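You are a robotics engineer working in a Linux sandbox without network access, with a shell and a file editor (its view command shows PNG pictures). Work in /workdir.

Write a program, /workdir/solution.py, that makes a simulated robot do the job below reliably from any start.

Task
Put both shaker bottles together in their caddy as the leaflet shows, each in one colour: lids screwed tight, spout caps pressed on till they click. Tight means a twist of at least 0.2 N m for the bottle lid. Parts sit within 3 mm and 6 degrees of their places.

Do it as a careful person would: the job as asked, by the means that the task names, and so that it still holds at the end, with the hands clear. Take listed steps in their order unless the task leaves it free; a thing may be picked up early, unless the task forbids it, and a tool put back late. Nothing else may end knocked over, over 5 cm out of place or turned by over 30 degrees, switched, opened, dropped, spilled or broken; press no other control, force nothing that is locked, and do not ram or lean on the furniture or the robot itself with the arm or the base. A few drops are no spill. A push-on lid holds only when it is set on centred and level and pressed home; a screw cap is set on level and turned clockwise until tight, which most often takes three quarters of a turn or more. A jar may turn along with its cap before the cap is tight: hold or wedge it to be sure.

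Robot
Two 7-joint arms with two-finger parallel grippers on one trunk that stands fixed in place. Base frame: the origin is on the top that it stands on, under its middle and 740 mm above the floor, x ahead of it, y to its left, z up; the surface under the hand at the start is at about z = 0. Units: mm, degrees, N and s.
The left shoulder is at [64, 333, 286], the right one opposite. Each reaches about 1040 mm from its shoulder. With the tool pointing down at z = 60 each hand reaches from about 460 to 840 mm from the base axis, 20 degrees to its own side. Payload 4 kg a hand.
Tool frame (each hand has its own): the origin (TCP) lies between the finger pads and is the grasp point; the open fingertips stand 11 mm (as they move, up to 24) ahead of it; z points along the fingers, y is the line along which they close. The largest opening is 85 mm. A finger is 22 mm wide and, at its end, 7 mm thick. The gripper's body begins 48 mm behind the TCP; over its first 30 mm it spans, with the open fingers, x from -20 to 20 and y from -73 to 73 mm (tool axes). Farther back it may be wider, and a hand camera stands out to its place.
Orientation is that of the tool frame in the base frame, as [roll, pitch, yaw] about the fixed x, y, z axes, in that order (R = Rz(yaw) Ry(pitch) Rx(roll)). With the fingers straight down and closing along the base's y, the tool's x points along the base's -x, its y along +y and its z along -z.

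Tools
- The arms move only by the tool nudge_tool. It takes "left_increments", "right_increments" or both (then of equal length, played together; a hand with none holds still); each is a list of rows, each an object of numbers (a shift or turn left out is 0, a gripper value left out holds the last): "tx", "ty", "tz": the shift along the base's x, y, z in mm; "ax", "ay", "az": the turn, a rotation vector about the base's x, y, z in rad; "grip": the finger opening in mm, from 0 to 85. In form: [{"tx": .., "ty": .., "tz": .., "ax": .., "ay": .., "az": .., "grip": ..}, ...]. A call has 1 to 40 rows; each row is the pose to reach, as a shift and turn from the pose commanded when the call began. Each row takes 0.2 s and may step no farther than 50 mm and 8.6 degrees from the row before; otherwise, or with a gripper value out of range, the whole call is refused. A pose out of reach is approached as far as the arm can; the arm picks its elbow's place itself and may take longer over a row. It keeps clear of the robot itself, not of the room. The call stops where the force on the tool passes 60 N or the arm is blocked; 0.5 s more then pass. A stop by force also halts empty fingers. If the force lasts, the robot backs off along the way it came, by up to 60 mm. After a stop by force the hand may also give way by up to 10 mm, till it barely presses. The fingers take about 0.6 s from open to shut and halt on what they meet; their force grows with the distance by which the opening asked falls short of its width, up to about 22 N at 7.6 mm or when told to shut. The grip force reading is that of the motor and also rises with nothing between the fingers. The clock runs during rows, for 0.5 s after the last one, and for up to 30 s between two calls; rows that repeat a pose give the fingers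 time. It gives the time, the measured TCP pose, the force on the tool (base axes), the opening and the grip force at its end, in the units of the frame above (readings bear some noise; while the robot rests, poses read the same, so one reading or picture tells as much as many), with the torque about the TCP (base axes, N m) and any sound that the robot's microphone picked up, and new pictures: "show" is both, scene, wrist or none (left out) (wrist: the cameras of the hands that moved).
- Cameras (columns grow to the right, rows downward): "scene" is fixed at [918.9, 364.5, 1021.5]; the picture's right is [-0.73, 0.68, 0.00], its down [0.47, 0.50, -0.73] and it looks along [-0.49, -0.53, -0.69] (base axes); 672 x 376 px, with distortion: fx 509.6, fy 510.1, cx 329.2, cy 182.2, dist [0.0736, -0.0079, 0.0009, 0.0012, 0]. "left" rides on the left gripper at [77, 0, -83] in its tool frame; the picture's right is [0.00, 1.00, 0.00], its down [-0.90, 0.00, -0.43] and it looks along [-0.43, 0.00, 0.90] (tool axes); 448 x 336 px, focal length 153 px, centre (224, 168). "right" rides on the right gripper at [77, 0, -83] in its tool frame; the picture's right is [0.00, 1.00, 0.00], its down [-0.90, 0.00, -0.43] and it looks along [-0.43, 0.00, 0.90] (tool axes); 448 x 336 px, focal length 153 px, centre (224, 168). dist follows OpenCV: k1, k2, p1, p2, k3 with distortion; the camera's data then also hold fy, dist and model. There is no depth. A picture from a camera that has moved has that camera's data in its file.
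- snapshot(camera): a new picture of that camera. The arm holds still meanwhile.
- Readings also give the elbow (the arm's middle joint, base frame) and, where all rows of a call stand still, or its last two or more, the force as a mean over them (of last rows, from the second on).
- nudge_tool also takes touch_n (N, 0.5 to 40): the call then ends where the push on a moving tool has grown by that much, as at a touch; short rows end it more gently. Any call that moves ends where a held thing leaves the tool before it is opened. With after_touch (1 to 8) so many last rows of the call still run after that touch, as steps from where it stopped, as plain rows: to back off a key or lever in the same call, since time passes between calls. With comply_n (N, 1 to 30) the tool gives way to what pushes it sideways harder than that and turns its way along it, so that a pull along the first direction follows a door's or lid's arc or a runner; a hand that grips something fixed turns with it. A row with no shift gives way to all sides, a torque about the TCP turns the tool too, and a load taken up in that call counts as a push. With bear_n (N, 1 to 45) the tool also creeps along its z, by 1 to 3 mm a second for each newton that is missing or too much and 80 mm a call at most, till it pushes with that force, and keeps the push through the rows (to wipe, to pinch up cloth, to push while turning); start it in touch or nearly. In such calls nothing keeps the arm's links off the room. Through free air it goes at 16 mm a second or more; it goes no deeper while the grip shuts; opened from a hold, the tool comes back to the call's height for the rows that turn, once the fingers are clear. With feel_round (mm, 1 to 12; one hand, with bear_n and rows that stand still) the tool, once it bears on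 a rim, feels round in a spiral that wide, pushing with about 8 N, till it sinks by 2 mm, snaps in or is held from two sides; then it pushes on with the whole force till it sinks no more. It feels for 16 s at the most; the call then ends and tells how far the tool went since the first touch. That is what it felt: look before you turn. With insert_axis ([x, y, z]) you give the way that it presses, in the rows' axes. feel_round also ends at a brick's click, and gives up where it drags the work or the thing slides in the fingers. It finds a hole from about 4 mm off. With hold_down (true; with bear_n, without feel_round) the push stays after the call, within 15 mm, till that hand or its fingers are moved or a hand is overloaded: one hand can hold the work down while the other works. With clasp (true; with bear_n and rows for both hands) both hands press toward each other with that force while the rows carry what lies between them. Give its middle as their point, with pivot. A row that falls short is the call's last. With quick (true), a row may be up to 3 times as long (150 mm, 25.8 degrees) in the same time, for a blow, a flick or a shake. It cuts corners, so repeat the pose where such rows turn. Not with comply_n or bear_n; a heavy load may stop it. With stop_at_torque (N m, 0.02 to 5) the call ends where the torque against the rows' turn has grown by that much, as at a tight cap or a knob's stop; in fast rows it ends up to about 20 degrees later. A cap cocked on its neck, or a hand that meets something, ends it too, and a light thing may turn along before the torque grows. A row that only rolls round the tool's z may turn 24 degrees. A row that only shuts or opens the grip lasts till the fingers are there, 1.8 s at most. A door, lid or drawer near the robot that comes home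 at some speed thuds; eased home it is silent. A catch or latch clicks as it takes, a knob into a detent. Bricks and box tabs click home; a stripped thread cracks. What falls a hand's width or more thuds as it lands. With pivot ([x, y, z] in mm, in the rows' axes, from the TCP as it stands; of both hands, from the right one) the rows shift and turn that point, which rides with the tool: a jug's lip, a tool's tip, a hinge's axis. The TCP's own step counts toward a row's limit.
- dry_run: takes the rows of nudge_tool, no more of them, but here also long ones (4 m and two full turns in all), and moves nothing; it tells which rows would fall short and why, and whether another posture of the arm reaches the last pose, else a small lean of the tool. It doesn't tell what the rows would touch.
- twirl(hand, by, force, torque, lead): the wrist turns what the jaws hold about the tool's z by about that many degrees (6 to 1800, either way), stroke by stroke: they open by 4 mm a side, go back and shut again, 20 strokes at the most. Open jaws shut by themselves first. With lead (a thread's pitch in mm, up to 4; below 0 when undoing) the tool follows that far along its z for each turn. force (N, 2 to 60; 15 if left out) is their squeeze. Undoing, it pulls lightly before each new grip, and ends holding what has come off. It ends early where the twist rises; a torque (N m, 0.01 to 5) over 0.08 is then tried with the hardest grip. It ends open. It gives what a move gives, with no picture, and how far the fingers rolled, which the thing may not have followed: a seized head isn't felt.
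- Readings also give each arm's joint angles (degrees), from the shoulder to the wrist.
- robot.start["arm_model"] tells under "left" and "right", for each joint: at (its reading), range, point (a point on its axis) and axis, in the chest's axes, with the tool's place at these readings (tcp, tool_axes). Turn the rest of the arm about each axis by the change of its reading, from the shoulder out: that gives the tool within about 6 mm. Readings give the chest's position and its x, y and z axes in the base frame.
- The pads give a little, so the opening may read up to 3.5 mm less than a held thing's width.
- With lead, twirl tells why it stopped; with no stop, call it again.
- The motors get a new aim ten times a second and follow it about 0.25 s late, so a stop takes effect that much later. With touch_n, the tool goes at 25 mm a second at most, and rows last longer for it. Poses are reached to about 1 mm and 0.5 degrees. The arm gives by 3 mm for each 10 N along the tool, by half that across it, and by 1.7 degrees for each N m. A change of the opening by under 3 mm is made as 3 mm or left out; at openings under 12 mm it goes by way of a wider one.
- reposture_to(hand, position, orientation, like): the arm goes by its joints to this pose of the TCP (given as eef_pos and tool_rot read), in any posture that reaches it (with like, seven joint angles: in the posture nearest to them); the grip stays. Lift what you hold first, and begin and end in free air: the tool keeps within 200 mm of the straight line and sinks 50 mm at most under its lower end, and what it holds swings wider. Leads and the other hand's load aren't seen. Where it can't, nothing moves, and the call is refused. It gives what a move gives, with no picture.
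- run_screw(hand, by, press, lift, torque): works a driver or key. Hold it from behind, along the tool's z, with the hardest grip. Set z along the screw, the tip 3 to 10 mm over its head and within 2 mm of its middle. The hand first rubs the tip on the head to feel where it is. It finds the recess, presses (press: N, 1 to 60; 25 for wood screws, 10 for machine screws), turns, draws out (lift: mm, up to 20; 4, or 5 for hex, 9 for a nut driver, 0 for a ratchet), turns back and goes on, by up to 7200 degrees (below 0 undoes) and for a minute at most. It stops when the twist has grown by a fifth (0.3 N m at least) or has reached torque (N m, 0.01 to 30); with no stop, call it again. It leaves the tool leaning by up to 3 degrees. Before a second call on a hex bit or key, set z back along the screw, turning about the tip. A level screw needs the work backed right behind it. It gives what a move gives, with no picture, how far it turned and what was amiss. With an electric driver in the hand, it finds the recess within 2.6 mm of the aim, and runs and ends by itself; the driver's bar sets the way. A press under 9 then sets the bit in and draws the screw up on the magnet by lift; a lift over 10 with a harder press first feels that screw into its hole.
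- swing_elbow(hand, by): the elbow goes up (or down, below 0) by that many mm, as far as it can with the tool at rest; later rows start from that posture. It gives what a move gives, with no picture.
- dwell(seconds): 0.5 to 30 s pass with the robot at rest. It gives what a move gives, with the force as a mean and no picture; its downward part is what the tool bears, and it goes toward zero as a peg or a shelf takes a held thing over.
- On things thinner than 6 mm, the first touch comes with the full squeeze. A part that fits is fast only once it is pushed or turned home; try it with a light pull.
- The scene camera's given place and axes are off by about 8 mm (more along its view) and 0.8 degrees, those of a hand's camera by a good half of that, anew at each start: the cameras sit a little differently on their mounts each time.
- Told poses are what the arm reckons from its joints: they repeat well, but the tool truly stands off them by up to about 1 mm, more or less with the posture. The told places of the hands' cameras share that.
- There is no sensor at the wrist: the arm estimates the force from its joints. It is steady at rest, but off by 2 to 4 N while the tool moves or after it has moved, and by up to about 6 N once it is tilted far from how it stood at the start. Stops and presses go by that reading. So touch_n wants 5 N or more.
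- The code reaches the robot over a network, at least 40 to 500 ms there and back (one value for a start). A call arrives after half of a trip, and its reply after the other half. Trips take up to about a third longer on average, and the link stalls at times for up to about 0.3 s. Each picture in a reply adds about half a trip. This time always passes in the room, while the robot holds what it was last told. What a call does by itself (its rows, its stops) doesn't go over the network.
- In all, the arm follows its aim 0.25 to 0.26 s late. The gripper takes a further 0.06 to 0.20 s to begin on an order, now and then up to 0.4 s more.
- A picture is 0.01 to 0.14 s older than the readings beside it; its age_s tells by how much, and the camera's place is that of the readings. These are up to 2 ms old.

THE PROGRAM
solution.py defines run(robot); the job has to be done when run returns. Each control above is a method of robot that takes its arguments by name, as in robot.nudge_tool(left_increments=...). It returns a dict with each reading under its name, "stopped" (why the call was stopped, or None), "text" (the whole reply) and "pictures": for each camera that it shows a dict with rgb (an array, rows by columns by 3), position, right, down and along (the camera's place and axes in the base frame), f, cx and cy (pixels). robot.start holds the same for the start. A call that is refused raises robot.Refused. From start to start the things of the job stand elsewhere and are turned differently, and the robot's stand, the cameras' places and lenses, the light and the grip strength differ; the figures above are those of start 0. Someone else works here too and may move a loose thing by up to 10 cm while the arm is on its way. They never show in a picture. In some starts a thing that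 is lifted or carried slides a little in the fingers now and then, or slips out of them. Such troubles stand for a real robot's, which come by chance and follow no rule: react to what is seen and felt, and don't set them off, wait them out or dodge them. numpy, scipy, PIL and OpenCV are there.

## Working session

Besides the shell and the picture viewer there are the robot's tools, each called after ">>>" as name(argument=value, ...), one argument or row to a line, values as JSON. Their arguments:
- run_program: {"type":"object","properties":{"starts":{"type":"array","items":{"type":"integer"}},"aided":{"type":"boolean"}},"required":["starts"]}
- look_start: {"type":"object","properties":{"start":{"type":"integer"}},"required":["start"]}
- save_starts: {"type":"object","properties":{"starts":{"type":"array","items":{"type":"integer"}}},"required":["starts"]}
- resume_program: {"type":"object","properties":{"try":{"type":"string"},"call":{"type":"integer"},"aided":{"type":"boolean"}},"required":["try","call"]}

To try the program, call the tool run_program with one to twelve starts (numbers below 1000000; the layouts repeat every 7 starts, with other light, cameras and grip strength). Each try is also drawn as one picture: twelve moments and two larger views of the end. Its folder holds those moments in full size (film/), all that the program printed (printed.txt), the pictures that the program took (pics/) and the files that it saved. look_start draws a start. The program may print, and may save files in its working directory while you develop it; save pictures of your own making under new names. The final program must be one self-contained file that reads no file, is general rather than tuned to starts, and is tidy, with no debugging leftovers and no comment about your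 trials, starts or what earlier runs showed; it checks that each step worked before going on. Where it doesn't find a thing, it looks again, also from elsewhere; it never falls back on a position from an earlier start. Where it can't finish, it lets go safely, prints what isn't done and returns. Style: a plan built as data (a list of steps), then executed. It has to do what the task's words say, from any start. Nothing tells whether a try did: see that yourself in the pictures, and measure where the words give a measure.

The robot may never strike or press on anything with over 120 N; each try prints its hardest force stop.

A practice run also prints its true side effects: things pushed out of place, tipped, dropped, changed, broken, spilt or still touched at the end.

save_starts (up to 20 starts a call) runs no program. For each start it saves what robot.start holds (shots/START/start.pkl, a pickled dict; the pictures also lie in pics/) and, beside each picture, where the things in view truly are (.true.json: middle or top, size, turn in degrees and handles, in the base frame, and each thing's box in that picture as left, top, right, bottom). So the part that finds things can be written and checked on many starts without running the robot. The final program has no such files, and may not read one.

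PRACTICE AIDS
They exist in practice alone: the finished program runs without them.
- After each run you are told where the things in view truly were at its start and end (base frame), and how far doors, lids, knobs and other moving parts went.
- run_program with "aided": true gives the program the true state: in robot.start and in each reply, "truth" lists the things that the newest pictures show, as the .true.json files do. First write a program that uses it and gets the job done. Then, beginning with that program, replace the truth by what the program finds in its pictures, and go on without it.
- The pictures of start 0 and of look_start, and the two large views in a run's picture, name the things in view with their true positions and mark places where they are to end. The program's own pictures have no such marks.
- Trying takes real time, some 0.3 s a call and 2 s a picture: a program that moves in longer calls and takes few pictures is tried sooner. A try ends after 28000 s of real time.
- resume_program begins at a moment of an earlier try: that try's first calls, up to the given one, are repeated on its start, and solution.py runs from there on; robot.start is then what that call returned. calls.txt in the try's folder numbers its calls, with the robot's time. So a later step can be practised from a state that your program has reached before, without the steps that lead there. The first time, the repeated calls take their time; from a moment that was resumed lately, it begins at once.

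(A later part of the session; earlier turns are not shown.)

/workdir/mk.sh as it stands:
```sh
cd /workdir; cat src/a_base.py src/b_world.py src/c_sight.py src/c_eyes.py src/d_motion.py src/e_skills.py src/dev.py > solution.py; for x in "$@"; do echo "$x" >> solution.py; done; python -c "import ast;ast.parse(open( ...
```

>>> run_program(
  starts=[130,131,132,133,134,135,136,137,138,139,140,141],
  aided=false,
)

```text
start 130: the program ran to its end; ended at 1093 s after 618 calls; force stops 0; side effects: none; picture: runs/046_start130/film.png
truly, at the start (base frame, mm): bottle caddy middle [195.0, -352.0, 17.0], turned 99.0 degrees; shaker bottle middle [172.0, -587.0, 62.0], turned 93.0 degrees; mixing ball middle [282.0, -582.0, 18.0], turned 93.0 degrees; strainer grid middle [227.0, -61.0, 17.0], turned 87.0 degrees; shaker bottle middle [176.0, -677.0, 52.0], turned 93.0 degrees; mixing ball middle [286.0, -672.0, 18.0], turned 93.0 degrees; strainer grid middle [232.0, 29.0, 17.0], turned 87.0 degrees; bottle lid middle [147.0, 33.0, 22.0], turned 87.0 degrees; spout cap middle [307.0, 24.0, 12.0], turned 87.0 degrees; bottle lid middle [143.0, -57.0, 22.0], turned 87.0 degrees; spout cap middle [302.0, -65.0, 12.0], turned 87.0 degrees; bottle tray middle [224.0, -629.0, 8.0], turned 93.0 degrees; napkin middle [49.0, -957.0, 18.0], its own corners [[84.0, -911.0, 1.0], [134.0, -979.0, 15.0], [20.0, -1058.0, 1.0], [-68.0, -847.0, 1.0]], 32% lying open; bottle lid tray middle [220.0, -16.0, 8.0], turned 87.0 degrees
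truly, at the end (base frame, mm): bottle caddy middle [196.0, -352.0, 17.0], turned 99.0 degrees; shaker bottle middle [204.0, -400.0, 68.0], turned 135.0 degrees; mixing ball middle [183.0, -310.0, 29.0], turned 145.0 degrees; strainer grid middle [205.0, -400.0, 125.0], turned -7.0 degrees; shaker bottle middle [187.0, -302.0, 58.0], turned -179.0 degrees; strainer grid middle [187.0, -302.0, 105.0], turned 71.0 degrees; bottle lid middle [204.0, -400.0, 132.0], turned 161.0 degrees; spout cap middle [204.0, -400.0, 148.0], turned 12.0 degrees; bottle lid middle [187.0, -302.0, 112.0], turned -64.0 degrees; spout cap middle [187.0, -302.0, 128.0], turned 72.0 degrees; bottle tray middle [224.0, -629.0, 8.0], turned 93.0 degrees; napkin middle [49.0, -957.0, 18.0], its own corners [[84.0, -911.0, 1.0], [134.0, -979.0, 15.0], [20.0, -1058.0, 1.0], [-68.0, -847.0, 1.0]], 32% lying open
Both shakers stand assembled in the caddy.

start 131: the program ran to its end; ended at 1009 s after 640 calls; force stops 0; side effects: none; picture: runs/046_start131/film.png
truly, at the start (base frame, mm): bottle caddy middle [214.0, -319.0, 17.0], turned 102.0 degrees; shaker bottle middle [230.0, -545.0, 62.0], turned 90.0 degrees; mixing ball middle [340.0, -545.0, 18.0], turned 90.0 degrees; strainer grid middle [293.0, 5.0, 17.0], turned 90.0 degrees; shaker bottle middle [230.0, -635.0, 52.0], turned 90.0 degrees; mixing ball middle [340.0, -635.0, 18.0], turned 90.0 degrees; strainer grid middle [293.0, 95.0, 17.0], turned 90.0 degrees; bottle lid middle [208.0, 94.0, 22.0], turned 90.0 degrees; spout cap middle [368.0, 95.0, 12.0], turned 90.0 degrees; bottle lid middle [208.0, 4.0, 22.0], turned 90.0 degrees; spout cap middle [368.0, 5.0, 12.0], turned 90.0 degrees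; bottle tray middle [280.0, -590.0, 8.0], turned 90.0 degrees; bottle lid tray middle [283.0, 50.0, 8.0], turned 90.0 degrees
truly, at the end (base frame, mm): bottle caddy middle [214.0, -319.0, 17.0], turned 102.0 degrees; shaker bottle middle [226.0, -368.0, 68.0], turned 129.0 degrees; strainer grid middle [226.0, -368.0, 125.0], turned 2.0 degrees; shaker bottle middle [203.0, -270.0, 58.0], turned 172.0 degrees; strainer grid middle [202.0, -270.0, 105.0], turned 46.0 degrees; bottle lid middle [226.0, -368.0, 132.0], turned 176.0 degrees; spout cap middle [226.0, -368.0, 148.0], turned 18.0 degrees; bottle lid middle [203.0, -270.0, 112.0], turned -114.0 degrees; spout cap middle [203.0, -270.0, 128.0], turned 60.0 degrees; napkin middle [99.0, -907.0, 18.0], its own corners [[134.0, -861.0, 1.0], [184.0, -929.0, 15.0], [70.0, -1008.0, 1.0], [-18.0, -797.0, 1.0]], 32% lying open; bottle tray middle [280.0, -590.0, 8.0], turned 90.0 degrees
Both shakers stand assembled in the caddy.

start 132: the program ran to its end; ended at 1053 s after 654 calls; force stops 0; side effects: none; picture: runs/046_start132/film.png
truly, at the start (base frame, mm): bottle caddy middle [200.0, -351.0, 17.0], turned 77.0 degrees; shaker bottle middle [172.0, -599.0, 62.0], turned 91.0 degrees; mixing ball middle [282.0, -597.0, 18.0], turned 91.0 degrees; strainer grid middle [262.0, -57.0, 17.0], turned 100.0 degrees; shaker bottle middle [173.0, -689.0, 52.0], turned 91.0 degrees; mixing ball middle [283.0, -687.0, 18.0], turned 91.0 degrees; strainer grid middle [247.0, 32.0, 17.0], turned 100.0 degrees; bottle lid middle [163.0, 17.0, 22.0], turned 100.0 degrees; spout cap middle [321.0, 44.0, 12.0], turned 100.0 degrees; bottle lid middle [179.0, -72.0, 22.0], turned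 100.0 degrees; spout cap middle [336.0, -44.0, 12.0], turned 100.0 degrees; bottle tray middle [222.0, -643.0, 8.0], turned 91.0 degrees; napkin middle [49.0, -957.0, 18.0], its own corners [[84.0, -911.0, 1.0], [134.0, -979.0, 15.0], [20.0, -1058.0, 1.0], [-68.0, -847.0, 1.0]], 32% lying open; bottle lid tray middle [245.0, -15.0, 8.0], turned 100.0 degrees
truly, at the end (base frame, mm): bottle caddy middle [202.0, -350.0, 17.0], turned 77.0 degrees; shaker bottle middle [191.0, -399.0, 68.0], turned 133.0 degrees; mixing ball middle [213.0, -310.0, 29.0], turned 154.0 degrees; strainer grid middle [191.0, -399.0, 125.0], turned 22.0 degrees; shaker bottle middle [212.0, -302.0, 58.0], turned 179.0 degrees; strainer grid middle [213.0, -302.0, 105.0], turned 85.0 degrees; bottle lid middle [191.0, -399.0, 132.0], turned 173.0 degrees; spout cap middle [191.0, -399.0, 148.0], turned 10.0 degrees; bottle lid middle [212.0, -302.0, 112.0], turned -81.0 degrees; spout cap middle [212.0, -302.0, 128.0], turned 85.0 degrees; bottle tray middle [222.0, -643.0, 8.0], turned 91.0 degrees; napkin middle [49.0, -957.0, 18.0], its own corners [[84.0, -911.0, 1.0], [134.0, -979.0, 15.0], [20.0, -1058.0, 1.0], [-68.0, -847.0, 1.0]], 32% lying open
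Both shakers stand assembled in the caddy.

start 133: the program ran to its end; ended at 999 s after 631 calls; force stops 0; side effects: none; picture: runs/046_start133/film.png
truly, at the start (base frame, mm): bottle caddy middle [205.0, -308.0, 17.0], turned 98.0 degrees; shaker bottle middle [180.0, -595.0, 62.0], turned 90.0 degrees; mixing ball middle [290.0, -595.0, 18.0], turned 90.0 degrees; strainer grid middle [240.0, -57.0, 17.0], turned 87.0 degrees; shaker bottle middle [180.0, -685.0, 52.0], turned 90.0 degrees; mixing ball middle [290.0, -685.0, 18.0], turned 90.0 degrees; strainer grid middle [244.0, 33.0, 17.0], turned 87.0 degrees; bottle lid middle [159.0, 37.0, 22.0], turned 87.0 degrees; spout cap middle [319.0, 30.0, 12.0], turned 87.0 degrees; bottle lid middle [155.0, -53.0, 22.0], turned 87.0 degrees; spout cap middle [315.0, -60.0, 12.0], turned 87.0 degrees; bottle tray middle [230.0, -640.0, 8.0], turned 90.0 degrees; napkin middle [49.0, -957.0, 18.0], its own corners [[85.0, -911.0, 1.0], [134.0, -979.0, 15.0], [20.0, -1058.0, 1.0], [-67.0, -847.0, 1.0]], 32% lying open
truly, at the end (base frame, mm): bottle caddy middle [205.0, -308.0, 17.0], turned 98.0 degrees; shaker bottle middle [213.0, -358.0, 68.0], turned 149.0 degrees; mixing ball middle [199.0, -268.0, 29.0], turned 169.0 degrees; strainer grid middle [214.0, -358.0, 125.0], turned 85.0 degrees; shaker bottle middle [197.0, -259.0, 58.0], turned -168.0 degrees; strainer grid middle [196.0, -259.0, 105.0], turned 75.0 degrees; bottle lid middle [213.0, -358.0, 132.0], turned 179.0 degrees; spout cap middle [213.0, -358.0, 148.0], turned 29.0 degrees; bottle lid middle [197.0, -259.0, 112.0], turned -93.0 degrees; spout cap middle [197.0, -259.0, 128.0], turned 72.0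 degrees; bottle tray middle [230.0, -640.0, 8.0], turned 90.0 degrees; napkin middle [49.0, -957.0, 18.0], its own corners [[85.0, -911.0, 1.0], [134.0, -979.0, 15.0], [20.0, -1058.0, 1.0], [-67.0, -847.0, 1.0]], 32% lying open
Both shakers stand assembled in the caddy.

start 134: the program ran to its end; ended at 658 s after 381 calls; force stops 0; side effects: shaker grid on the floor; picture: runs/046_start134/film.png
truly, at the start (base frame, mm): bottle caddy middle [206.0, -323.0, 17.0], turned 103.0 degrees; shaker bottle middle [180.0, -595.0, 62.0], turned 90.0 degrees; mixing ball middle [290.0, -595.0, 18.0], turned 90.0 degrees; strainer grid middle [219.0, -52.0, 17.0], turned 91.0 degrees; shaker bottle middle [180.0, -685.0, 52.0], turned 90.0 degrees; mixing ball middle [290.0, -685.0, 18.0], turned 90.0 degrees; strainer grid middle [217.0, 38.0, 17.0], turned 91.0 degrees; bottle lid middle [132.0, 37.0, 22.0], turned 91.0 degrees; spout cap middle [292.0, 40.0, 12.0], turned 91.0 degrees; bottle lid middle [134.0, -53.0, 22.0], turned 91.0 degrees; spout cap middle [294.0, -50.0, 12.0], turned 91.0 degrees; bottle tray middle [230.0, -640.0, 8.0], turned 90.0 degrees; napkin middle [49.0, -957.0, 18.0], its own corners [[84.0, -911.0, 1.0], [134.0, -979.0, 15.0], [20.0, -1058.0, 1.0], [-68.0, -847.0, 1.0]], 32% lying open; bottle lid tray middle [208.0, -7.0, 8.0], turned 91.0 degrees
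truly, at the end (base frame, mm): bottle caddy middle [206.0, -323.0, 17.0], turned 103.0 degrees; shaker bottle middle [217.0, -372.0, 68.0], turned 135.0 degrees; mixing ball middle [194.0, -273.0, 29.0], turned 167.0 degrees; shaker bottle middle [195.0, -275.0, 58.0], turned -177.0 degrees; strainer grid middle [193.0, -274.0, 109.0], turned 76.0 degrees; bottle lid middle [132.0, 37.0, 22.0], turned 91.0 degrees; spout cap middle [292.0, 40.0, 12.0], turned 91.0 degrees; bottle lid middle [134.0, -53.0, 22.0], turned 91.0 degrees; spout cap middle [294.0, -50.0, 12.0], turned 91.0 degrees; bottle tray middle [230.0, -640.0, 8.0], turned 90.0 degrees; napkin middle [49.0, -957.0, 18.0], its own corners [[84.0, -911.0, 1.0], [134.0, -979.0, 15.0], [20.0, -1058.0, 1.0], [-68.0, -847.0, 1.0]], 32% lying open
Mishap: the teal grid has slipped out of the fingers
Mishap: the teal grid is not to be seen
Mishap: the teal grid is not to be seen
Mishap: the teal grid is not to be seen
Mishap: the teal grid is not to be seen
Mishap: the teal grid is not to be seen
Not done: set the strainer grids in (teal grid); screw the lids tight; press the spout caps on; take the hands away

start 135: the program ran to its end; ended at 1234 s after 648 calls; force stops 0; side effects: none; picture: runs/046_start135/film.png
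truly, at the start (base frame, mm): bottle caddy middle [205.0, -377.0, 17.0], turned -94.0 degrees; shaker bottle middle [229.0, -118.0, 62.0], turned -90.0 degrees; mixing ball middle [119.0, -118.0, 18.0], turned -90.0 degrees; strainer grid middle [161.0, -660.0, 17.0], turned -96.0 degrees; shaker bottle middle [229.0, -28.0, 52.0], turned -90.0 degrees; mixing ball middle [119.0, -28.0, 18.0], turned -90.0 degrees; strainer grid middle [151.0, -750.0, 17.0], turned -96.0 degrees; bottle lid middle [235.0, -759.0, 22.0], turned -96.0 degrees; spout cap middle [76.0, -741.0, 12.0], turned -96.0 degrees; bottle lid middle [245.0, -670.0, 22.0], turned -96.0 degrees; spout cap middle [86.0, -652.0, 12.0], turned -96.0 degrees; bottle lid tray middle [166.0, -706.0, 8.0], turned -96.0 degrees; bottle tray middle [179.0, -73.0, 8.0], turned -90.0 degrees; shaker leaflet middle [479.0, -355.0, 133.0], turned -85.0 degrees; napkin middle [351.0, 257.0, 18.0], its own corners [[315.0, 211.0, 1.0], [265.0, 279.0, 15.0], [380.0, 358.0, 1.0], [467.0, 148.0, 1.0]], 32% lying open
truly, at the end (base frame, mm): bottle caddy middle [205.0, -378.0, 17.0], turned -93.0 degrees; shaker bottle middle [206.0, -328.0, 68.0], turned -108.0 degrees; mixing ball middle [202.0, -433.0, 29.0], turned 167.0 degrees; shaker bottle middle [203.0, -428.0, 58.0], turned 171.0 degrees; bottle lid middle [206.0, -328.0, 132.0], turned 155.0 degrees; spout cap middle [206.0, -328.0, 148.0], turned -6.0 degrees; bottle lid middle [203.0, -428.0, 112.0], turned 103.0 degrees; spout cap middle [203.0, -428.0, 128.0], turned -59.0 degrees; napkin middle [351.0, 257.0, 18.0], its own corners [[315.0, 211.0, 1.0], [265.0, 279.0, 15.0], [380.0, 358.0, 1.0], [467.0, 148.0, 1.0]], 32% lying open; bottle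 lid tray middle [166.0, -706.0, 8.0], turned -96.0 degrees
Both shakers stand assembled in the caddy.

start 136: the program ran to its end; ended at 974 s after 588 calls; force stops 0; side effects: none; picture: runs/046_start136/film.png
truly, at the start (base frame, mm): bottle caddy middle [222.0, -382.0, 17.0], turned 127.0 degrees; shaker bottle middle [180.0, -595.0, 62.0], turned 90.0 degrees; mixing ball middle [290.0, -595.0, 18.0], turned 90.0 degrees; strainer grid middle [237.0, -48.0, 17.0], turned 103.0 degrees; shaker bottle middle [180.0, -685.0, 52.0], turned 90.0 degrees; mixing ball middle [290.0, -685.0, 18.0], turned 90.0 degrees; strainer grid middle [218.0, 40.0, 17.0], turned 103.0 degrees; bottle lid middle [135.0, 21.0, 22.0], turned 103.0 degrees; spout cap middle [291.0, 56.0, 12.0], turned 103.0 degrees; bottle lid middle [155.0, -67.0, 22.0], turned 103.0 degrees; spout cap middle [311.0, -32.0, 12.0], turned 103.0 degrees; bottle tray middle [230.0, -640.0, 8.0], turned 90.0 degrees; bottle lid tray middle [218.0, -7.0, 8.0], turned 103.0 degrees; napkin middle [49.0, -957.0, 18.0], its own corners [[85.0, -911.0, 1.0], [134.0, -979.0, 15.0], [20.0, -1058.0, 1.0], [-67.0, -847.0, 1.0]], 32% lying open
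truly, at the end (base frame, mm): bottle caddy middle [223.0, -382.0, 17.0], turned 127.0 degrees; shaker bottle middle [255.0, -422.0, 68.0], turned 132.0 degrees; mixing ball middle [190.0, -342.0, 29.0], turned 121.0 degrees; strainer grid middle [254.0, -423.0, 125.0], turned 8.0 degrees; shaker bottle middle [193.0, -342.0, 58.0], turned 151.0 degrees; strainer grid middle [193.0, -342.0, 105.0], turned 14.0 degrees; bottle lid middle [255.0, -422.0, 132.0], turned 175.0 degrees; spout cap middle [255.0, -422.0, 148.0], turned 12.0 degrees; bottle lid middle [193.0, -342.0, 112.0], turned -165.0 degrees; spout cap middle [193.0, -342.0, 128.0], turned 43.0 degrees; bottle tray middle [230.0, -640.0, 8.0], turned 90.0 degrees; napkin middle [49.0, -957.0, 18.0], its own corners [[85.0, -911.0, 1.0], [134.0, -979.0, 15.0], [20.0, -1058.0, 1.0], [-67.0, -847.0, 1.0]], 32% lying open
Both shakers stand assembled in the caddy.

start 137: the program ran to its end; ended at 1184 s after 627 calls; force stops 0; side effects: none; picture: runs/046_start137/film.png
truly, at the start (base frame, mm): bottle caddy middle [195.0, -352.0, 17.0], turned 99.0 degrees; shaker bottle middle [172.0, -587.0, 62.0], turned 93.0 degrees; mixing ball middle [282.0, -582.0, 18.0], turned 93.0 degrees; strainer grid middle [227.0, -61.0, 17.0], turned 87.0 degrees; shaker bottle middle [176.0, -677.0, 52.0], turned 93.0 degrees; mixing ball middle [286.0, -672.0, 18.0], turned 93.0 degrees; strainer grid middle [232.0, 29.0, 17.0], turned 87.0 degrees; bottle lid middle [147.0, 33.0, 22.0], turned 87.0 degrees; spout cap middle [307.0, 24.0, 12.0], turned 87.0 degrees; bottle lid middle [143.0, -57.0, 22.0], turned 87.0 degrees; spout cap middle [302.0, -65.0, 12.0], turned 87.0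 degrees; bottle lid tray middle [220.0, -16.0, 8.0], turned 87.0 degrees; bottle tray middle [224.0, -629.0, 8.0], turned 93.0 degrees; napkin middle [49.0, -957.0, 18.0], its own corners [[84.0, -911.0, 1.0], [134.0, -979.0, 15.0], [20.0, -1058.0, 1.0], [-68.0, -847.0, 1.0]], 32% lying open
truly, at the end (base frame, mm): bottle caddy middle [196.0, -351.0, 17.0], turned 98.0 degrees; shaker bottle middle [204.0, -401.0, 68.0], turned 134.0 degrees; mixing ball middle [182.0, -307.0, 29.0], turned 137.0 degrees; strainer grid middle [203.0, -401.0, 125.0], turned -22.0 degrees; shaker bottle middle [188.0, -302.0, 58.0], turned 150.0 degrees; strainer grid middle [187.0, -301.0, 105.0], turned 55.0 degrees; bottle lid middle [204.0, -401.0, 132.0], turned 159.0 degrees; spout cap middle [204.0, -401.0, 148.0], turned -7.0 degrees; bottle lid middle [188.0, -302.0, 112.0], turned -81.0 degrees; spout cap middle [188.0, -302.0, 128.0], turned 73.0 degrees; bottle tray middle [224.0, -629.0, 8.0], turned 93.0 degrees; napkin middle [49.0, -957.0, 18.0], its own corners [[84.0, -911.0, 1.0], [134.0, -979.0, 15.0], [20.0, -1058.0, 1.0], [-68.0, -847.0, 1.0]], 32% lying open
Both shakers stand assembled in the caddy.

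start 138: the program ran to its end; ended at 1112 s after 617 calls; force stops 0; side effects: none; picture: runs/046_start138/film.png
truly, at the start (base frame, mm): bottle caddy middle [214.0, -319.0, 17.0], turned 102.0 degrees; shaker bottle middle [230.0, -545.0, 62.0], turned 90.0 degrees; mixing ball middle [340.0, -545.0, 18.0], turned 90.0 degrees; strainer grid middle [293.0, 5.0, 17.0], turned 90.0 degrees; shaker bottle middle [230.0, -635.0, 52.0], turned 90.0 degrees; mixing ball middle [340.0, -635.0, 18.0], turned 90.0 degrees; strainer grid middle [293.0, 95.0, 17.0], turned 90.0 degrees; bottle lid middle [208.0, 94.0, 22.0], turned 90.0 degrees; spout cap middle [368.0, 95.0, 12.0], turned 90.0 degrees; bottle lid middle [208.0, 4.0, 22.0], turned 90.0 degrees; spout cap middle [368.0, 5.0, 12.0], turned 90.0 degrees; bottle lid tray middle [283.0, 50.0, 8.0], turned 90.0 degrees; bottle tray middle [280.0, -590.0, 8.0], turned 90.0 degrees; napkin middle [99.0, -907.0, 18.0], its own corners [[134.0, -861.0, 1.0], [184.0, -929.0, 15.0], [70.0, -1008.0, 1.0], [-18.0, -797.0, 1.0]], 32% lying open
truly, at the end (base frame, mm): bottle caddy middle [214.0, -317.0, 17.0], turned 102.0 degrees; shaker bottle middle [226.0, -367.0, 68.0], turned 132.0 degrees; mixing ball middle [198.0, -276.0, 29.0], turned 135.0 degrees; strainer grid middle [226.0, -367.0, 125.0], turned 0.0 degrees; shaker bottle middle [203.0, -269.0, 58.0], turned 171.0 degrees; strainer grid middle [203.0, -269.0, 105.0], turned 49.0 degrees; bottle lid middle [226.0, -367.0, 132.0], turned 177.0 degrees; spout cap middle [226.0, -367.0, 148.0], turned 15.0 degrees; bottle lid middle [203.0, -269.0, 112.0], turned -114.0 degrees; spout cap middle [203.0, -269.0, 128.0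], turned 60.0 degrees; napkin middle [99.0, -907.0, 18.0], its own corners [[134.0, -861.0, 1.0], [184.0, -929.0, 15.0], [70.0, -1008.0, 1.0], [-18.0, -797.0, 1.0]], 32% lying open; bottle tray middle [280.0, -590.0, 8.0], turned 90.0 degrees
Both shakers stand assembled in the caddy.

start 139: the program ran to its end; ended at 1260 s after 664 calls; force stops 0; side effects: none; picture: runs/046_start139/film.png
truly, at the start (base frame, mm): bottle caddy middle [200.0, -351.0, 17.0], turned 77.0 degrees; shaker bottle middle [172.0, -599.0, 62.0], turned 91.0 degrees; mixing ball middle [282.0, -597.0, 18.0], turned 91.0 degrees; strainer grid middle [262.0, -57.0, 17.0], turned 100.0 degrees; shaker bottle middle [173.0, -689.0, 52.0], turned 91.0 degrees; mixing ball middle [283.0, -687.0, 18.0], turned 91.0 degrees; strainer grid middle [247.0, 32.0, 17.0], turned 100.0 degrees; bottle lid middle [163.0, 17.0, 22.0], turned 100.0 degrees; spout cap middle [321.0, 44.0, 12.0], turned 100.0 degrees; bottle lid middle [179.0, -72.0, 22.0], turned 100.0 degrees; spout cap middle [336.0, -44.0, 12.0], turned 100.0 degrees; bottle tray middle [222.0, -643.0, 8.0], turned 91.0 degrees; napkin middle [49.0, -957.0, 18.0], its own corners [[84.0, -911.0, 1.0], [134.0, -979.0, 15.0], [20.0, -1058.0, 1.0], [-68.0, -847.0, 1.0]], 32% lying open; bottle lid tray middle [245.0, -15.0, 8.0], turned 100.0 degrees
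truly, at the end (base frame, mm): bottle caddy middle [201.0, -349.0, 17.0], turned 77.0 degrees; shaker bottle middle [191.0, -399.0, 68.0], turned 130.0 degrees; mixing ball middle [208.0, -308.0, 29.0], turned 133.0 degrees; strainer grid middle [190.0, -399.0, 125.0], turned 19.0 degrees; shaker bottle middle [211.0, -302.0, 58.0], turned -179.0 degrees; strainer grid middle [211.0, -301.0, 105.0], turned 86.0 degrees; bottle lid middle [191.0, -399.0, 132.0], turned 169.0 degrees; spout cap middle [191.0, -399.0, 148.0], turned 10.0 degrees; bottle lid middle [211.0, -302.0, 112.0], turned -79.0 degrees; spout cap middle [211.0, -302.0, 128.0], turned 88.0 degrees; bottle tray middle [222.0, -643.0, 8.0], turned 91.0 degrees; napkin middle [49.0, -957.0, 18.0], its own corners [[84.0, -911.0, 1.0], [134.0, -979.0, 15.0], [20.0, -1058.0, 1.0], [-68.0, -847.0, 1.0]], 32% lying open
Both shakers stand assembled in the caddy.

start 140: the program ran to its end; ended at 1031 s after 614 calls; force stops 0; side effects: none; picture: runs/046_start140/film.png
truly, at the start (base frame, mm): bottle caddy middle [205.0, -308.0, 17.0], turned 98.0 degrees; shaker bottle middle [180.0, -595.0, 62.0], turned 90.0 degrees; mixing ball middle [290.0, -595.0, 18.0], turned 90.0 degrees; strainer grid middle [240.0, -57.0, 17.0], turned 87.0 degrees; shaker bottle middle [180.0, -685.0, 52.0], turned 90.0 degrees; mixing ball middle [290.0, -685.0, 18.0], turned 90.0 degrees; strainer grid middle [244.0, 33.0, 17.0], turned 87.0 degrees; bottle lid middle [159.0, 37.0, 22.0], turned 87.0 degrees; spout cap middle [319.0, 30.0, 12.0], turned 87.0 degrees; bottle lid middle [155.0, -53.0, 22.0], turned 87.0 degrees; spout cap middle [315.0, -60.0, 12.0], turned 87.0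 degrees; bottle lid tray middle [232.0, -12.0, 8.0], turned 87.0 degrees; bottle tray middle [230.0, -640.0, 8.0], turned 90.0 degrees
truly, at the end (base frame, mm): bottle caddy middle [205.0, -309.0, 17.0], turned 98.0 degrees; shaker bottle middle [213.0, -358.0, 68.0], turned 142.0 degrees; strainer grid middle [213.0, -359.0, 125.0], turned 79.0 degrees; shaker bottle middle [198.0, -260.0, 58.0], turned 178.0 degrees; strainer grid middle [197.0, -261.0, 105.0], turned 69.0 degrees; bottle lid middle [213.0, -358.0, 132.0], turned 171.0 degrees; spout cap middle [213.0, -358.0, 148.0], turned 27.0 degrees; bottle lid middle [198.0, -260.0, 112.0], turned -95.0 degrees; spout cap middle [198.0, -260.0, 128.0], turned 72.0 degrees; bottle tray middle [230.0, -640.0, 8.0], turned 90.0 degrees; napkin middle [49.0, -957.0, 18.0], its own corners [[84.0, -911.0, 1.0], [134.0, -979.0, 15.0], [20.0, -1058.0, 1.0], [-68.0, -847.0, 1.0]], 32% lying open
Both shakers stand assembled in the caddy.

start 141: the program ran to its end; ended at 1117 s after 607 calls; force stops 0; side effects: none; picture: runs/046_start141/film.png
truly, at the start (base frame, mm): bottle caddy middle [206.0, -323.0, 17.0], turned 103.0 degrees; shaker bottle middle [180.0, -595.0, 62.0], turned 90.0 degrees; mixing ball middle [290.0, -595.0, 18.0], turned 90.0 degrees; strainer grid middle [219.0, -52.0, 17.0], turned 91.0 degrees; shaker bottle middle [180.0, -685.0, 52.0], turned 90.0 degrees; mixing ball middle [290.0, -685.0, 18.0], turned 90.0 degrees; strainer grid middle [217.0, 38.0, 17.0], turned 91.0 degrees; bottle lid middle [132.0, 37.0, 22.0], turned 91.0 degrees; spout cap middle [292.0, 40.0, 12.0], turned 91.0 degrees; bottle lid middle [134.0, -53.0, 22.0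], turned 91.0 degrees; spout cap middle [294.0, -50.0, 12.0], turned 91.0 degrees; bottle tray middle [230.0, -640.0, 8.0], turned 90.0 degrees; napkin middle [49.0, -957.0, 18.0], its own corners [[85.0, -911.0, 1.0], [134.0, -979.0, 15.0], [20.0, -1058.0, 1.0], [-67.0, -847.0, 1.0]], 32% lying open; bottle lid tray middle [208.0, -7.0, 8.0], turned 91.0 degrees
truly, at the end (base frame, mm): bottle caddy middle [207.0, -322.0, 17.0], turned 102.0 degrees; shaker bottle middle [218.0, -371.0, 68.0], turned 131.0 degrees; strainer grid middle [218.0, -371.0, 125.0], turned 5.0 degrees; shaker bottle middle [196.0, -274.0, 58.0], turned 175.0 degrees; strainer grid middle [195.0, -274.0, 105.0], turned 75.0 degrees; bottle lid middle [218.0, -371.0, 132.0], turned -179.0 degrees; spout cap middle [218.0, -371.0, 148.0], turned 16.0 degrees; bottle lid middle [196.0, -274.0, 112.0], turned -92.0 degrees; spout cap middle [196.0, -274.0, 128.0], turned 61.0 degrees; bottle tray middle [230.0, -640.0, 8.0], turned 90.0 degrees; napkin middle [49.0, -957.0, 18.0], its own corners [[85.0, -911.0, 1.0], [134.0, -979.0, 15.0], [20.0, -1058.0, 1.0], [-67.0, -847.0, 1.0]], 32% lying open
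Both shakers stand assembled in the caddy.
```

```bash
cd /workdir && cmp solution.py w/final_046.py && echo same; ls runs/046_start134/pics | grep png | tr '\n' ' '; sed -n 185,275p runs/046_start134/calls.txt | tr '\n' ';'; cat w/mont.py
```

```text
same
000_left.png 000_right.png 000_scene.png 018_right.png 023_right.png 028_right.png 036_left.png 041_left.png 047_left.png 052_left.png 061_right.png 068_right.png 073_right.png 079_right.png 086_right.png 090_right.png 099_right.png 101_right.png 107_right.png 109_right.png 119_right.png 131_right.png 139_right.png 141_right.png 149_right.png 161_right.png 165_right.png 167_right.png 175_right.png 186_right.png 192_right.png 194_right.png 203_right.png 212_right.png 221_left.png 223_left.png 231_left.png 240_left.png 266_left.png 277_right.png 279_right.png 296_right.png 301_right.png 305_right.png 311_left.png 316_left.png 324_right.png 328_right.png 333_right.png 339_left.png 343_left.png 352_right.png 356_right.png 360_right.png 366_left.png 371_left.png 379_right.png 383_right.png 388_right.png 394_left.png 398_left.png 407_right.png 411_right.png 415_right.png 421_left.png 425_left.png 185 336.2 s reposture_to;186 337.3 s nudge_tool;187 337.5 s snapshot;188 339.6 s nudge_tool;189 339.8 s snapshot;190 341.1 s nudge_tool;191 343.2 s nudge_tool;192 344.7 s nudge_tool;193 346.3 s nudge_tool;194 351.3 s nudge_tool;195 352.4 s nudge_tool;196 352.6 s snapshot;197 353.9 s nudge_tool;198 355.6 s nudge_tool;199 357.5 s nudge_tool;200 359.0 s nudge_tool;201 360.1 s nudge_tool;202 361.8 s nudge_tool;203 363.0 s nudge_tool;204 364.3 s nudge_tool;205 364.5 s snapshot;206 365.8 s nudge_tool;207 367.5 s nudge_tool;208 369.5 s nudge_tool;209 371.0 s nudge_tool;210 372.1 s nudge_tool;211 373.3 s nudge_tool;212 374.4 s nudge_tool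;213 376.4 s nudge_tool;214 378.0 s nudge_tool;215 379.1 s nudge_tool;216 380.2 s nudge_tool;217 382.4 s nudge_tool;218 383.9 s nudge_tool;219 385.4 s nudge_tool;220 386.5 s nudge_tool;221 387.7 s nudge_tool;222 390.1 s nudge_tool;223 391.6 s nudge_tool;224 393.0 s nudge_tool;225 394.5 s nudge_tool;226 396.4 s nudge_tool;227 397.3 s nudge_tool;228 398.5 s nudge_tool;229 398.7 s snapshot;230 401.6 s reposture_to;231 404.2 s reposture_to;232 405.3 s nudge_tool;233 407.0 s nudge_tool;234 409.6 s reposture_to;235 412.0 s reposture_to;236 414.5 s reposture_to;237 416.9 s reposture_to;238 418.1 s nudge_tool;239 418.3 s snapshot;240 420.4 s nudge_tool;241 420.6 s snapshot;242 421.9 s nudge_tool;243 423.0 s nudge_tool;244 425.1 s nudge_tool;245 426.6 s nudge_tool;246 428.0 s nudge_tool;247 432.4 s nudge_tool;248 434.9 s reposture_to;249 437.3 s reposture_to;250 440.4 s reposture_to;251 441.5 s nudge_tool;252 444.2 s reposture_to;253 446.8 s reposture_to;254 449.3 s reposture_to;255 451.8 s reposture_to;256 452.9 s nudge_tool;257 453.2 s snapshot;258 455.7 s reposture_to;259 457.9 s reposture_to;260 459.1 s nudge_tool;261 459.3 s snapshot;262 461.8 s reposture_to;263 464.1 s reposture_to;264 465.2 s nudge_tool;265 465.4 s snapshot;266 467.8 s reposture_to;267 468.9 s nudge_tool;268 471.4 s reposture_to;269 473.7 s reposture_to;270 474.8 s nudge_tool;271 475.0 s snapshot;272 477.6 s reposture_to;273 479.8 s reposture_to;274 480.9 s nudge_tool;275 481.2 s snapshot;import sys,cv2,numpy as np,glob
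run=sys.argv[1]; ims=[]
for n in sys.argv[2:]:
    f=glob.glob('/workdir/runs/%s/pics/%03d_*.png'%(run,int(n)))[0]; im=cv2.resize(cv2.imread(f),None,fx=1.4,fy=1.4,interpolation=cv2.INTER_CUBIC)
    cv2.putText(im,n,(5,20),0,.7,(0,0,255),2); ims.append(im)
while len(ims)%3: ims.append(0*ims[0])
cv2.imwrite('mont_%s.png'%run,np.vstack([np.hstack(ims[i:i+3]) for i in range(0,len(ims),3)]))
```

View /workdir/runs/046_start134/film.png

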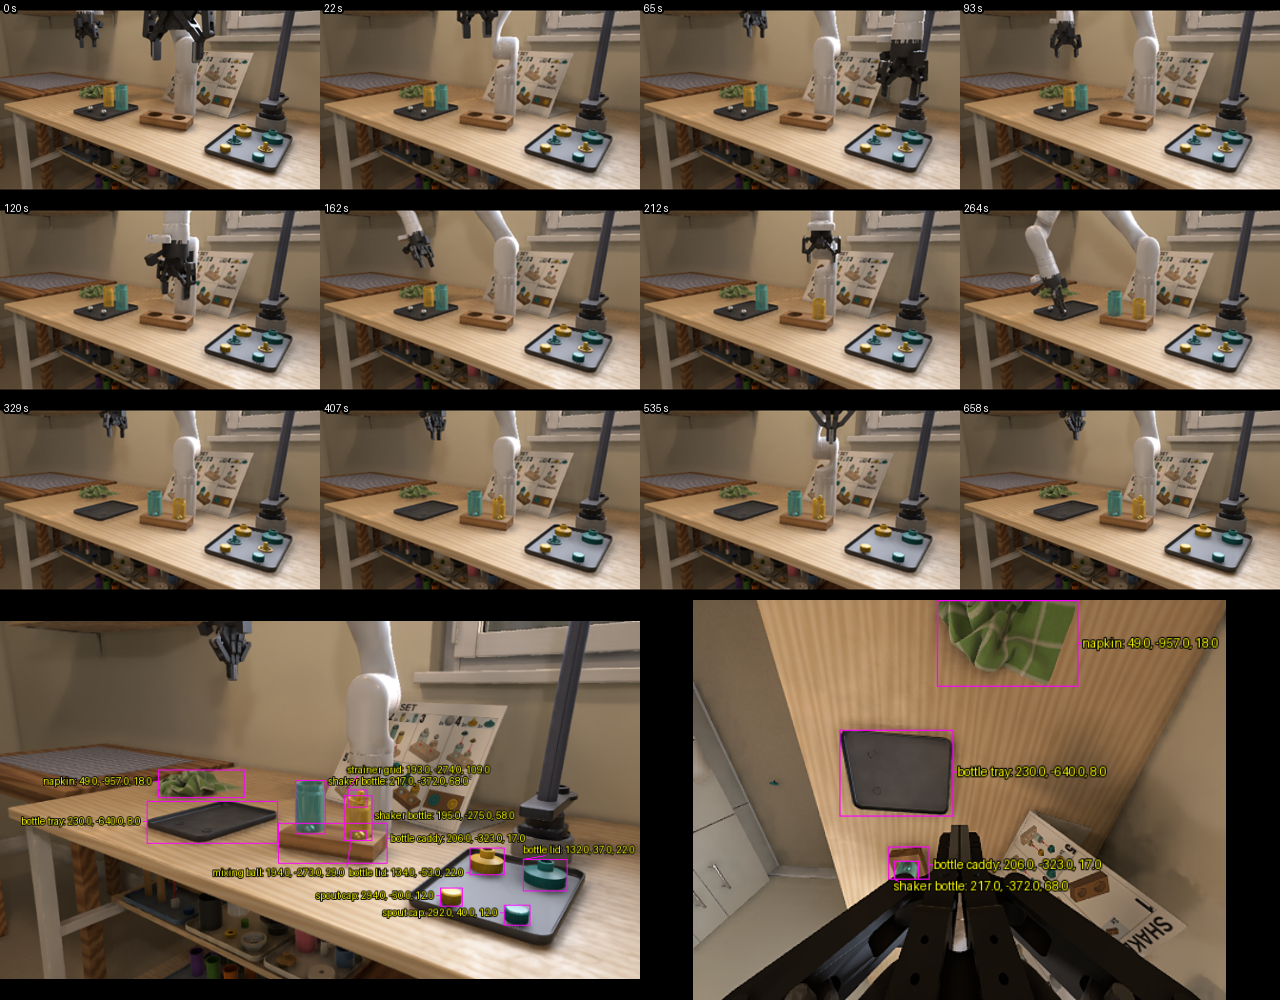

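```bash
cd /workdir/w && python mont.py 046_start134 221 223 231 240 266 277 279 296 301
```

```text
(no output)
```

View /workdir/w/mont_046_start134.png

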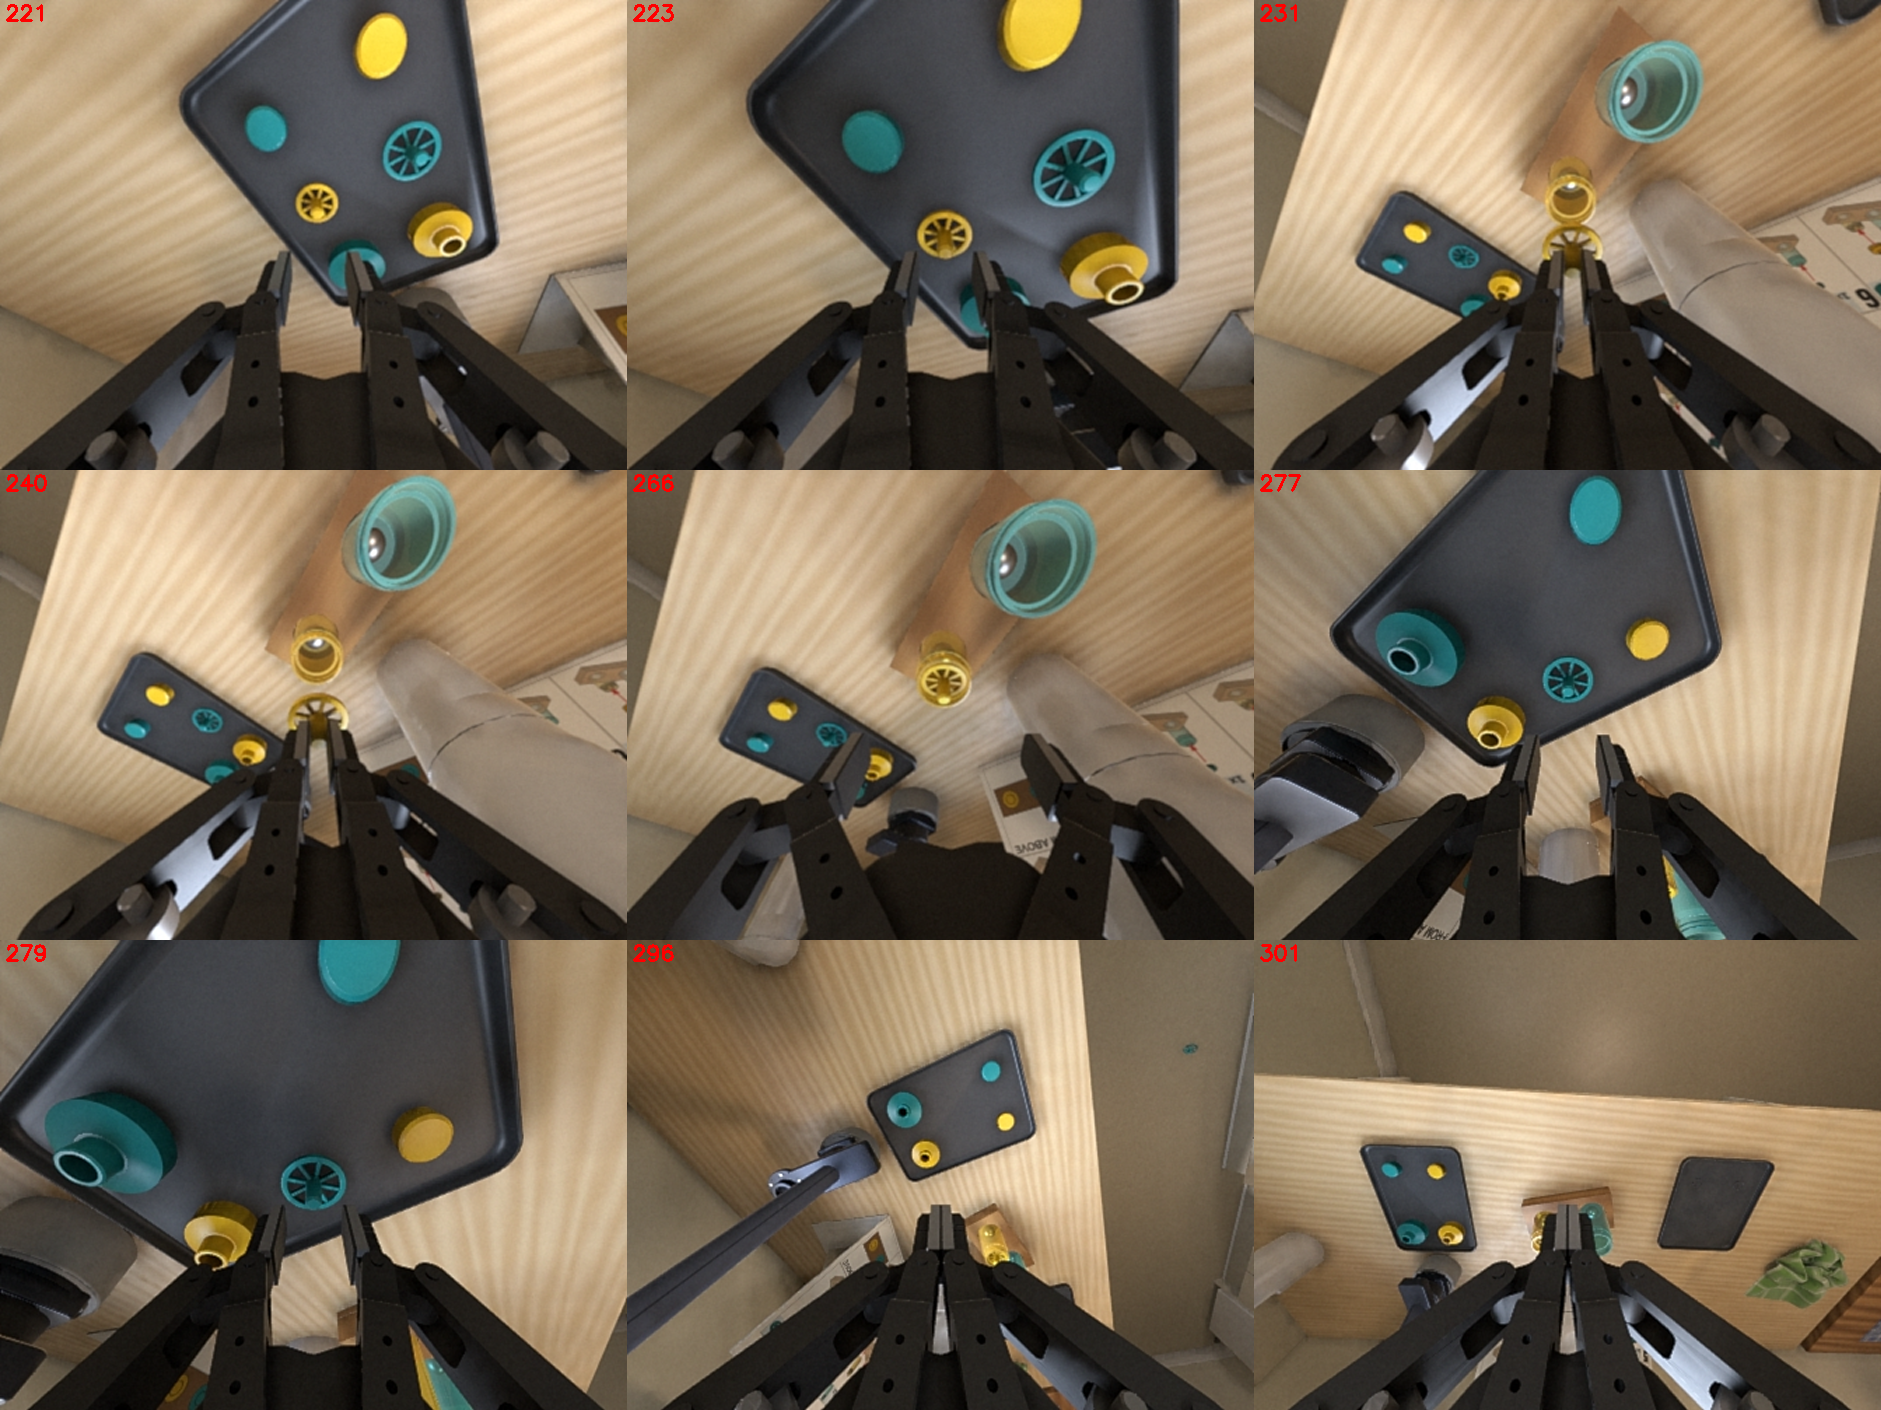

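```bash
cd /workdir && sh mk.sh; grep -h " lower .* grid " runs/0[34]*/log.txt | awk '{print $NF}' | sort -n | uniq -c | tr '\n' ';'; echo; grep -h " lower .* bottle " runs/0[34]*/log.txt | grep -v ball | awk '{print int($NF)}' | sort -n | uniq -c | tr '\n' ';'; echo;  grep -h " lower .* cap " runs/0[34]*/log.txt | awk '{print $NF}' | sort -n | uniq -c | tr '\n' ';'
```

```text
      1 -4.0;      1 -3.1;      1 -1.9;      1 -1.1;      1 -1.0;      1 -0.9;      1 -0.8;      1 -0.7;      4 -0.6;      7 -0.5;     11 -0.4;     20 -0.3;     14 -0.2;     18 -0.1;      5 -0.0;      6 0.0;     13 0.1;      6 0.2;      1 0.3;      1 0.5;      1 0.8;      1 1.7;      1 2.2;      1 3.6;      1 4.3;      1 5.7;      1 11.4;      1 11.7;      2 12.0;      1 12.2;      1 12.3;      1 12.4;      2 12.5;      4 12.8;      4 12.9;      2 13.0;      2 13.1;      2 13.2;      3 13.3;      1 13.5;      1 13.6;      1 13.7;      1 13.9;      1 14.0;
     19 -1;     99 0;      1 1;      1 2;      1 6;      3 10;      1 13;     12 14;      4 16;     19 17;     10 18;      1 19;      1 21;      2 22;      2 23;      6 25;      2 26;
      1 -3.3;      1 -2.4;      1 -2.0;      1 -1.3;      3 -1.0;      1 -0.8;      2 -0.6;      1 -0.5;      2 -0.4;      1 -0.3;      4 -0.2;     12 -0.1;      5 -0.0;      7 0.0;     18 0.1;     16 0.2;     15 0.3;      5 0.4;      4 0.5;      1 0.6;      1 1.1;
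```

>>> run_program(
  starts=[134],
  aided=true,
)

```text
start 134: the program ran to its end; ended at 1128 s after 650 calls; force stops 0; side effects: none; picture: runs/047_start134/film.png
truly, at the start (base frame, mm): bottle caddy middle [206.0, -323.0, 17.0], turned 103.0 degrees; shaker bottle middle [180.0, -595.0, 62.0], turned 90.0 degrees; mixing ball middle [290.0, -595.0, 18.0], turned 90.0 degrees; strainer grid middle [219.0, -52.0, 17.0], turned 91.0 degrees; shaker bottle middle [180.0, -685.0, 52.0], turned 90.0 degrees; mixing ball middle [290.0, -685.0, 18.0], turned 90.0 degrees; strainer grid middle [217.0, 38.0, 17.0], turned 91.0 degrees; bottle lid middle [132.0, 37.0, 22.0], turned 91.0 degrees; spout cap middle [292.0, 40.0, 12.0], turned 91.0 degrees; bottle lid middle [134.0, -53.0, 22.0], turned 91.0 degrees; spout cap middle [294.0, -50.0, 12.0], turned 91.0 degrees; bottle tray middle [230.0, -640.0, 8.0], turned 90.0 degrees; napkin middle [49.0, -957.0, 18.0], its own corners [[84.0, -911.0, 1.0], [134.0, -979.0, 15.0], [20.0, -1058.0, 1.0], [-68.0, -847.0, 1.0]], 32% lying open; bottle lid tray middle [208.0, -7.0, 8.0], turned 91.0 degrees
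truly, at the end (base frame, mm): bottle caddy middle [206.0, -323.0, 17.0], turned 103.0 degrees; shaker bottle middle [218.0, -373.0, 68.0], turned 111.0 degrees; mixing ball middle [195.0, -283.0, 29.0], turned 166.0 degrees; strainer grid middle [218.0, -373.0, 125.0], turned 2.0 degrees; shaker bottle middle [195.0, -274.0, 58.0], turned 162.0 degrees; strainer grid middle [194.0, -274.0, 105.0], turned 79.0 degrees; bottle lid middle [218.0, -373.0, 132.0], turned 168.0 degrees; spout cap middle [218.0, -373.0, 148.0], turned 16.0 degrees; bottle lid middle [195.0, -274.0, 112.0], turned -96.0 degrees; spout cap middle [195.0, -274.0, 128.0], turned 61.0 degrees; bottle tray middle [230.0, -640.0, 8.0], turned 90.0 degrees; napkin middle [49.0, -957.0, 18.0], its own corners [[84.0, -911.0, 1.0], [134.0, -979.0, 15.0], [20.0, -1058.0, 1.0], [-68.0, -847.0, 1.0]], 32% lying open
Mishap: the teal bottle has slipped out of the fingers
DONE
```

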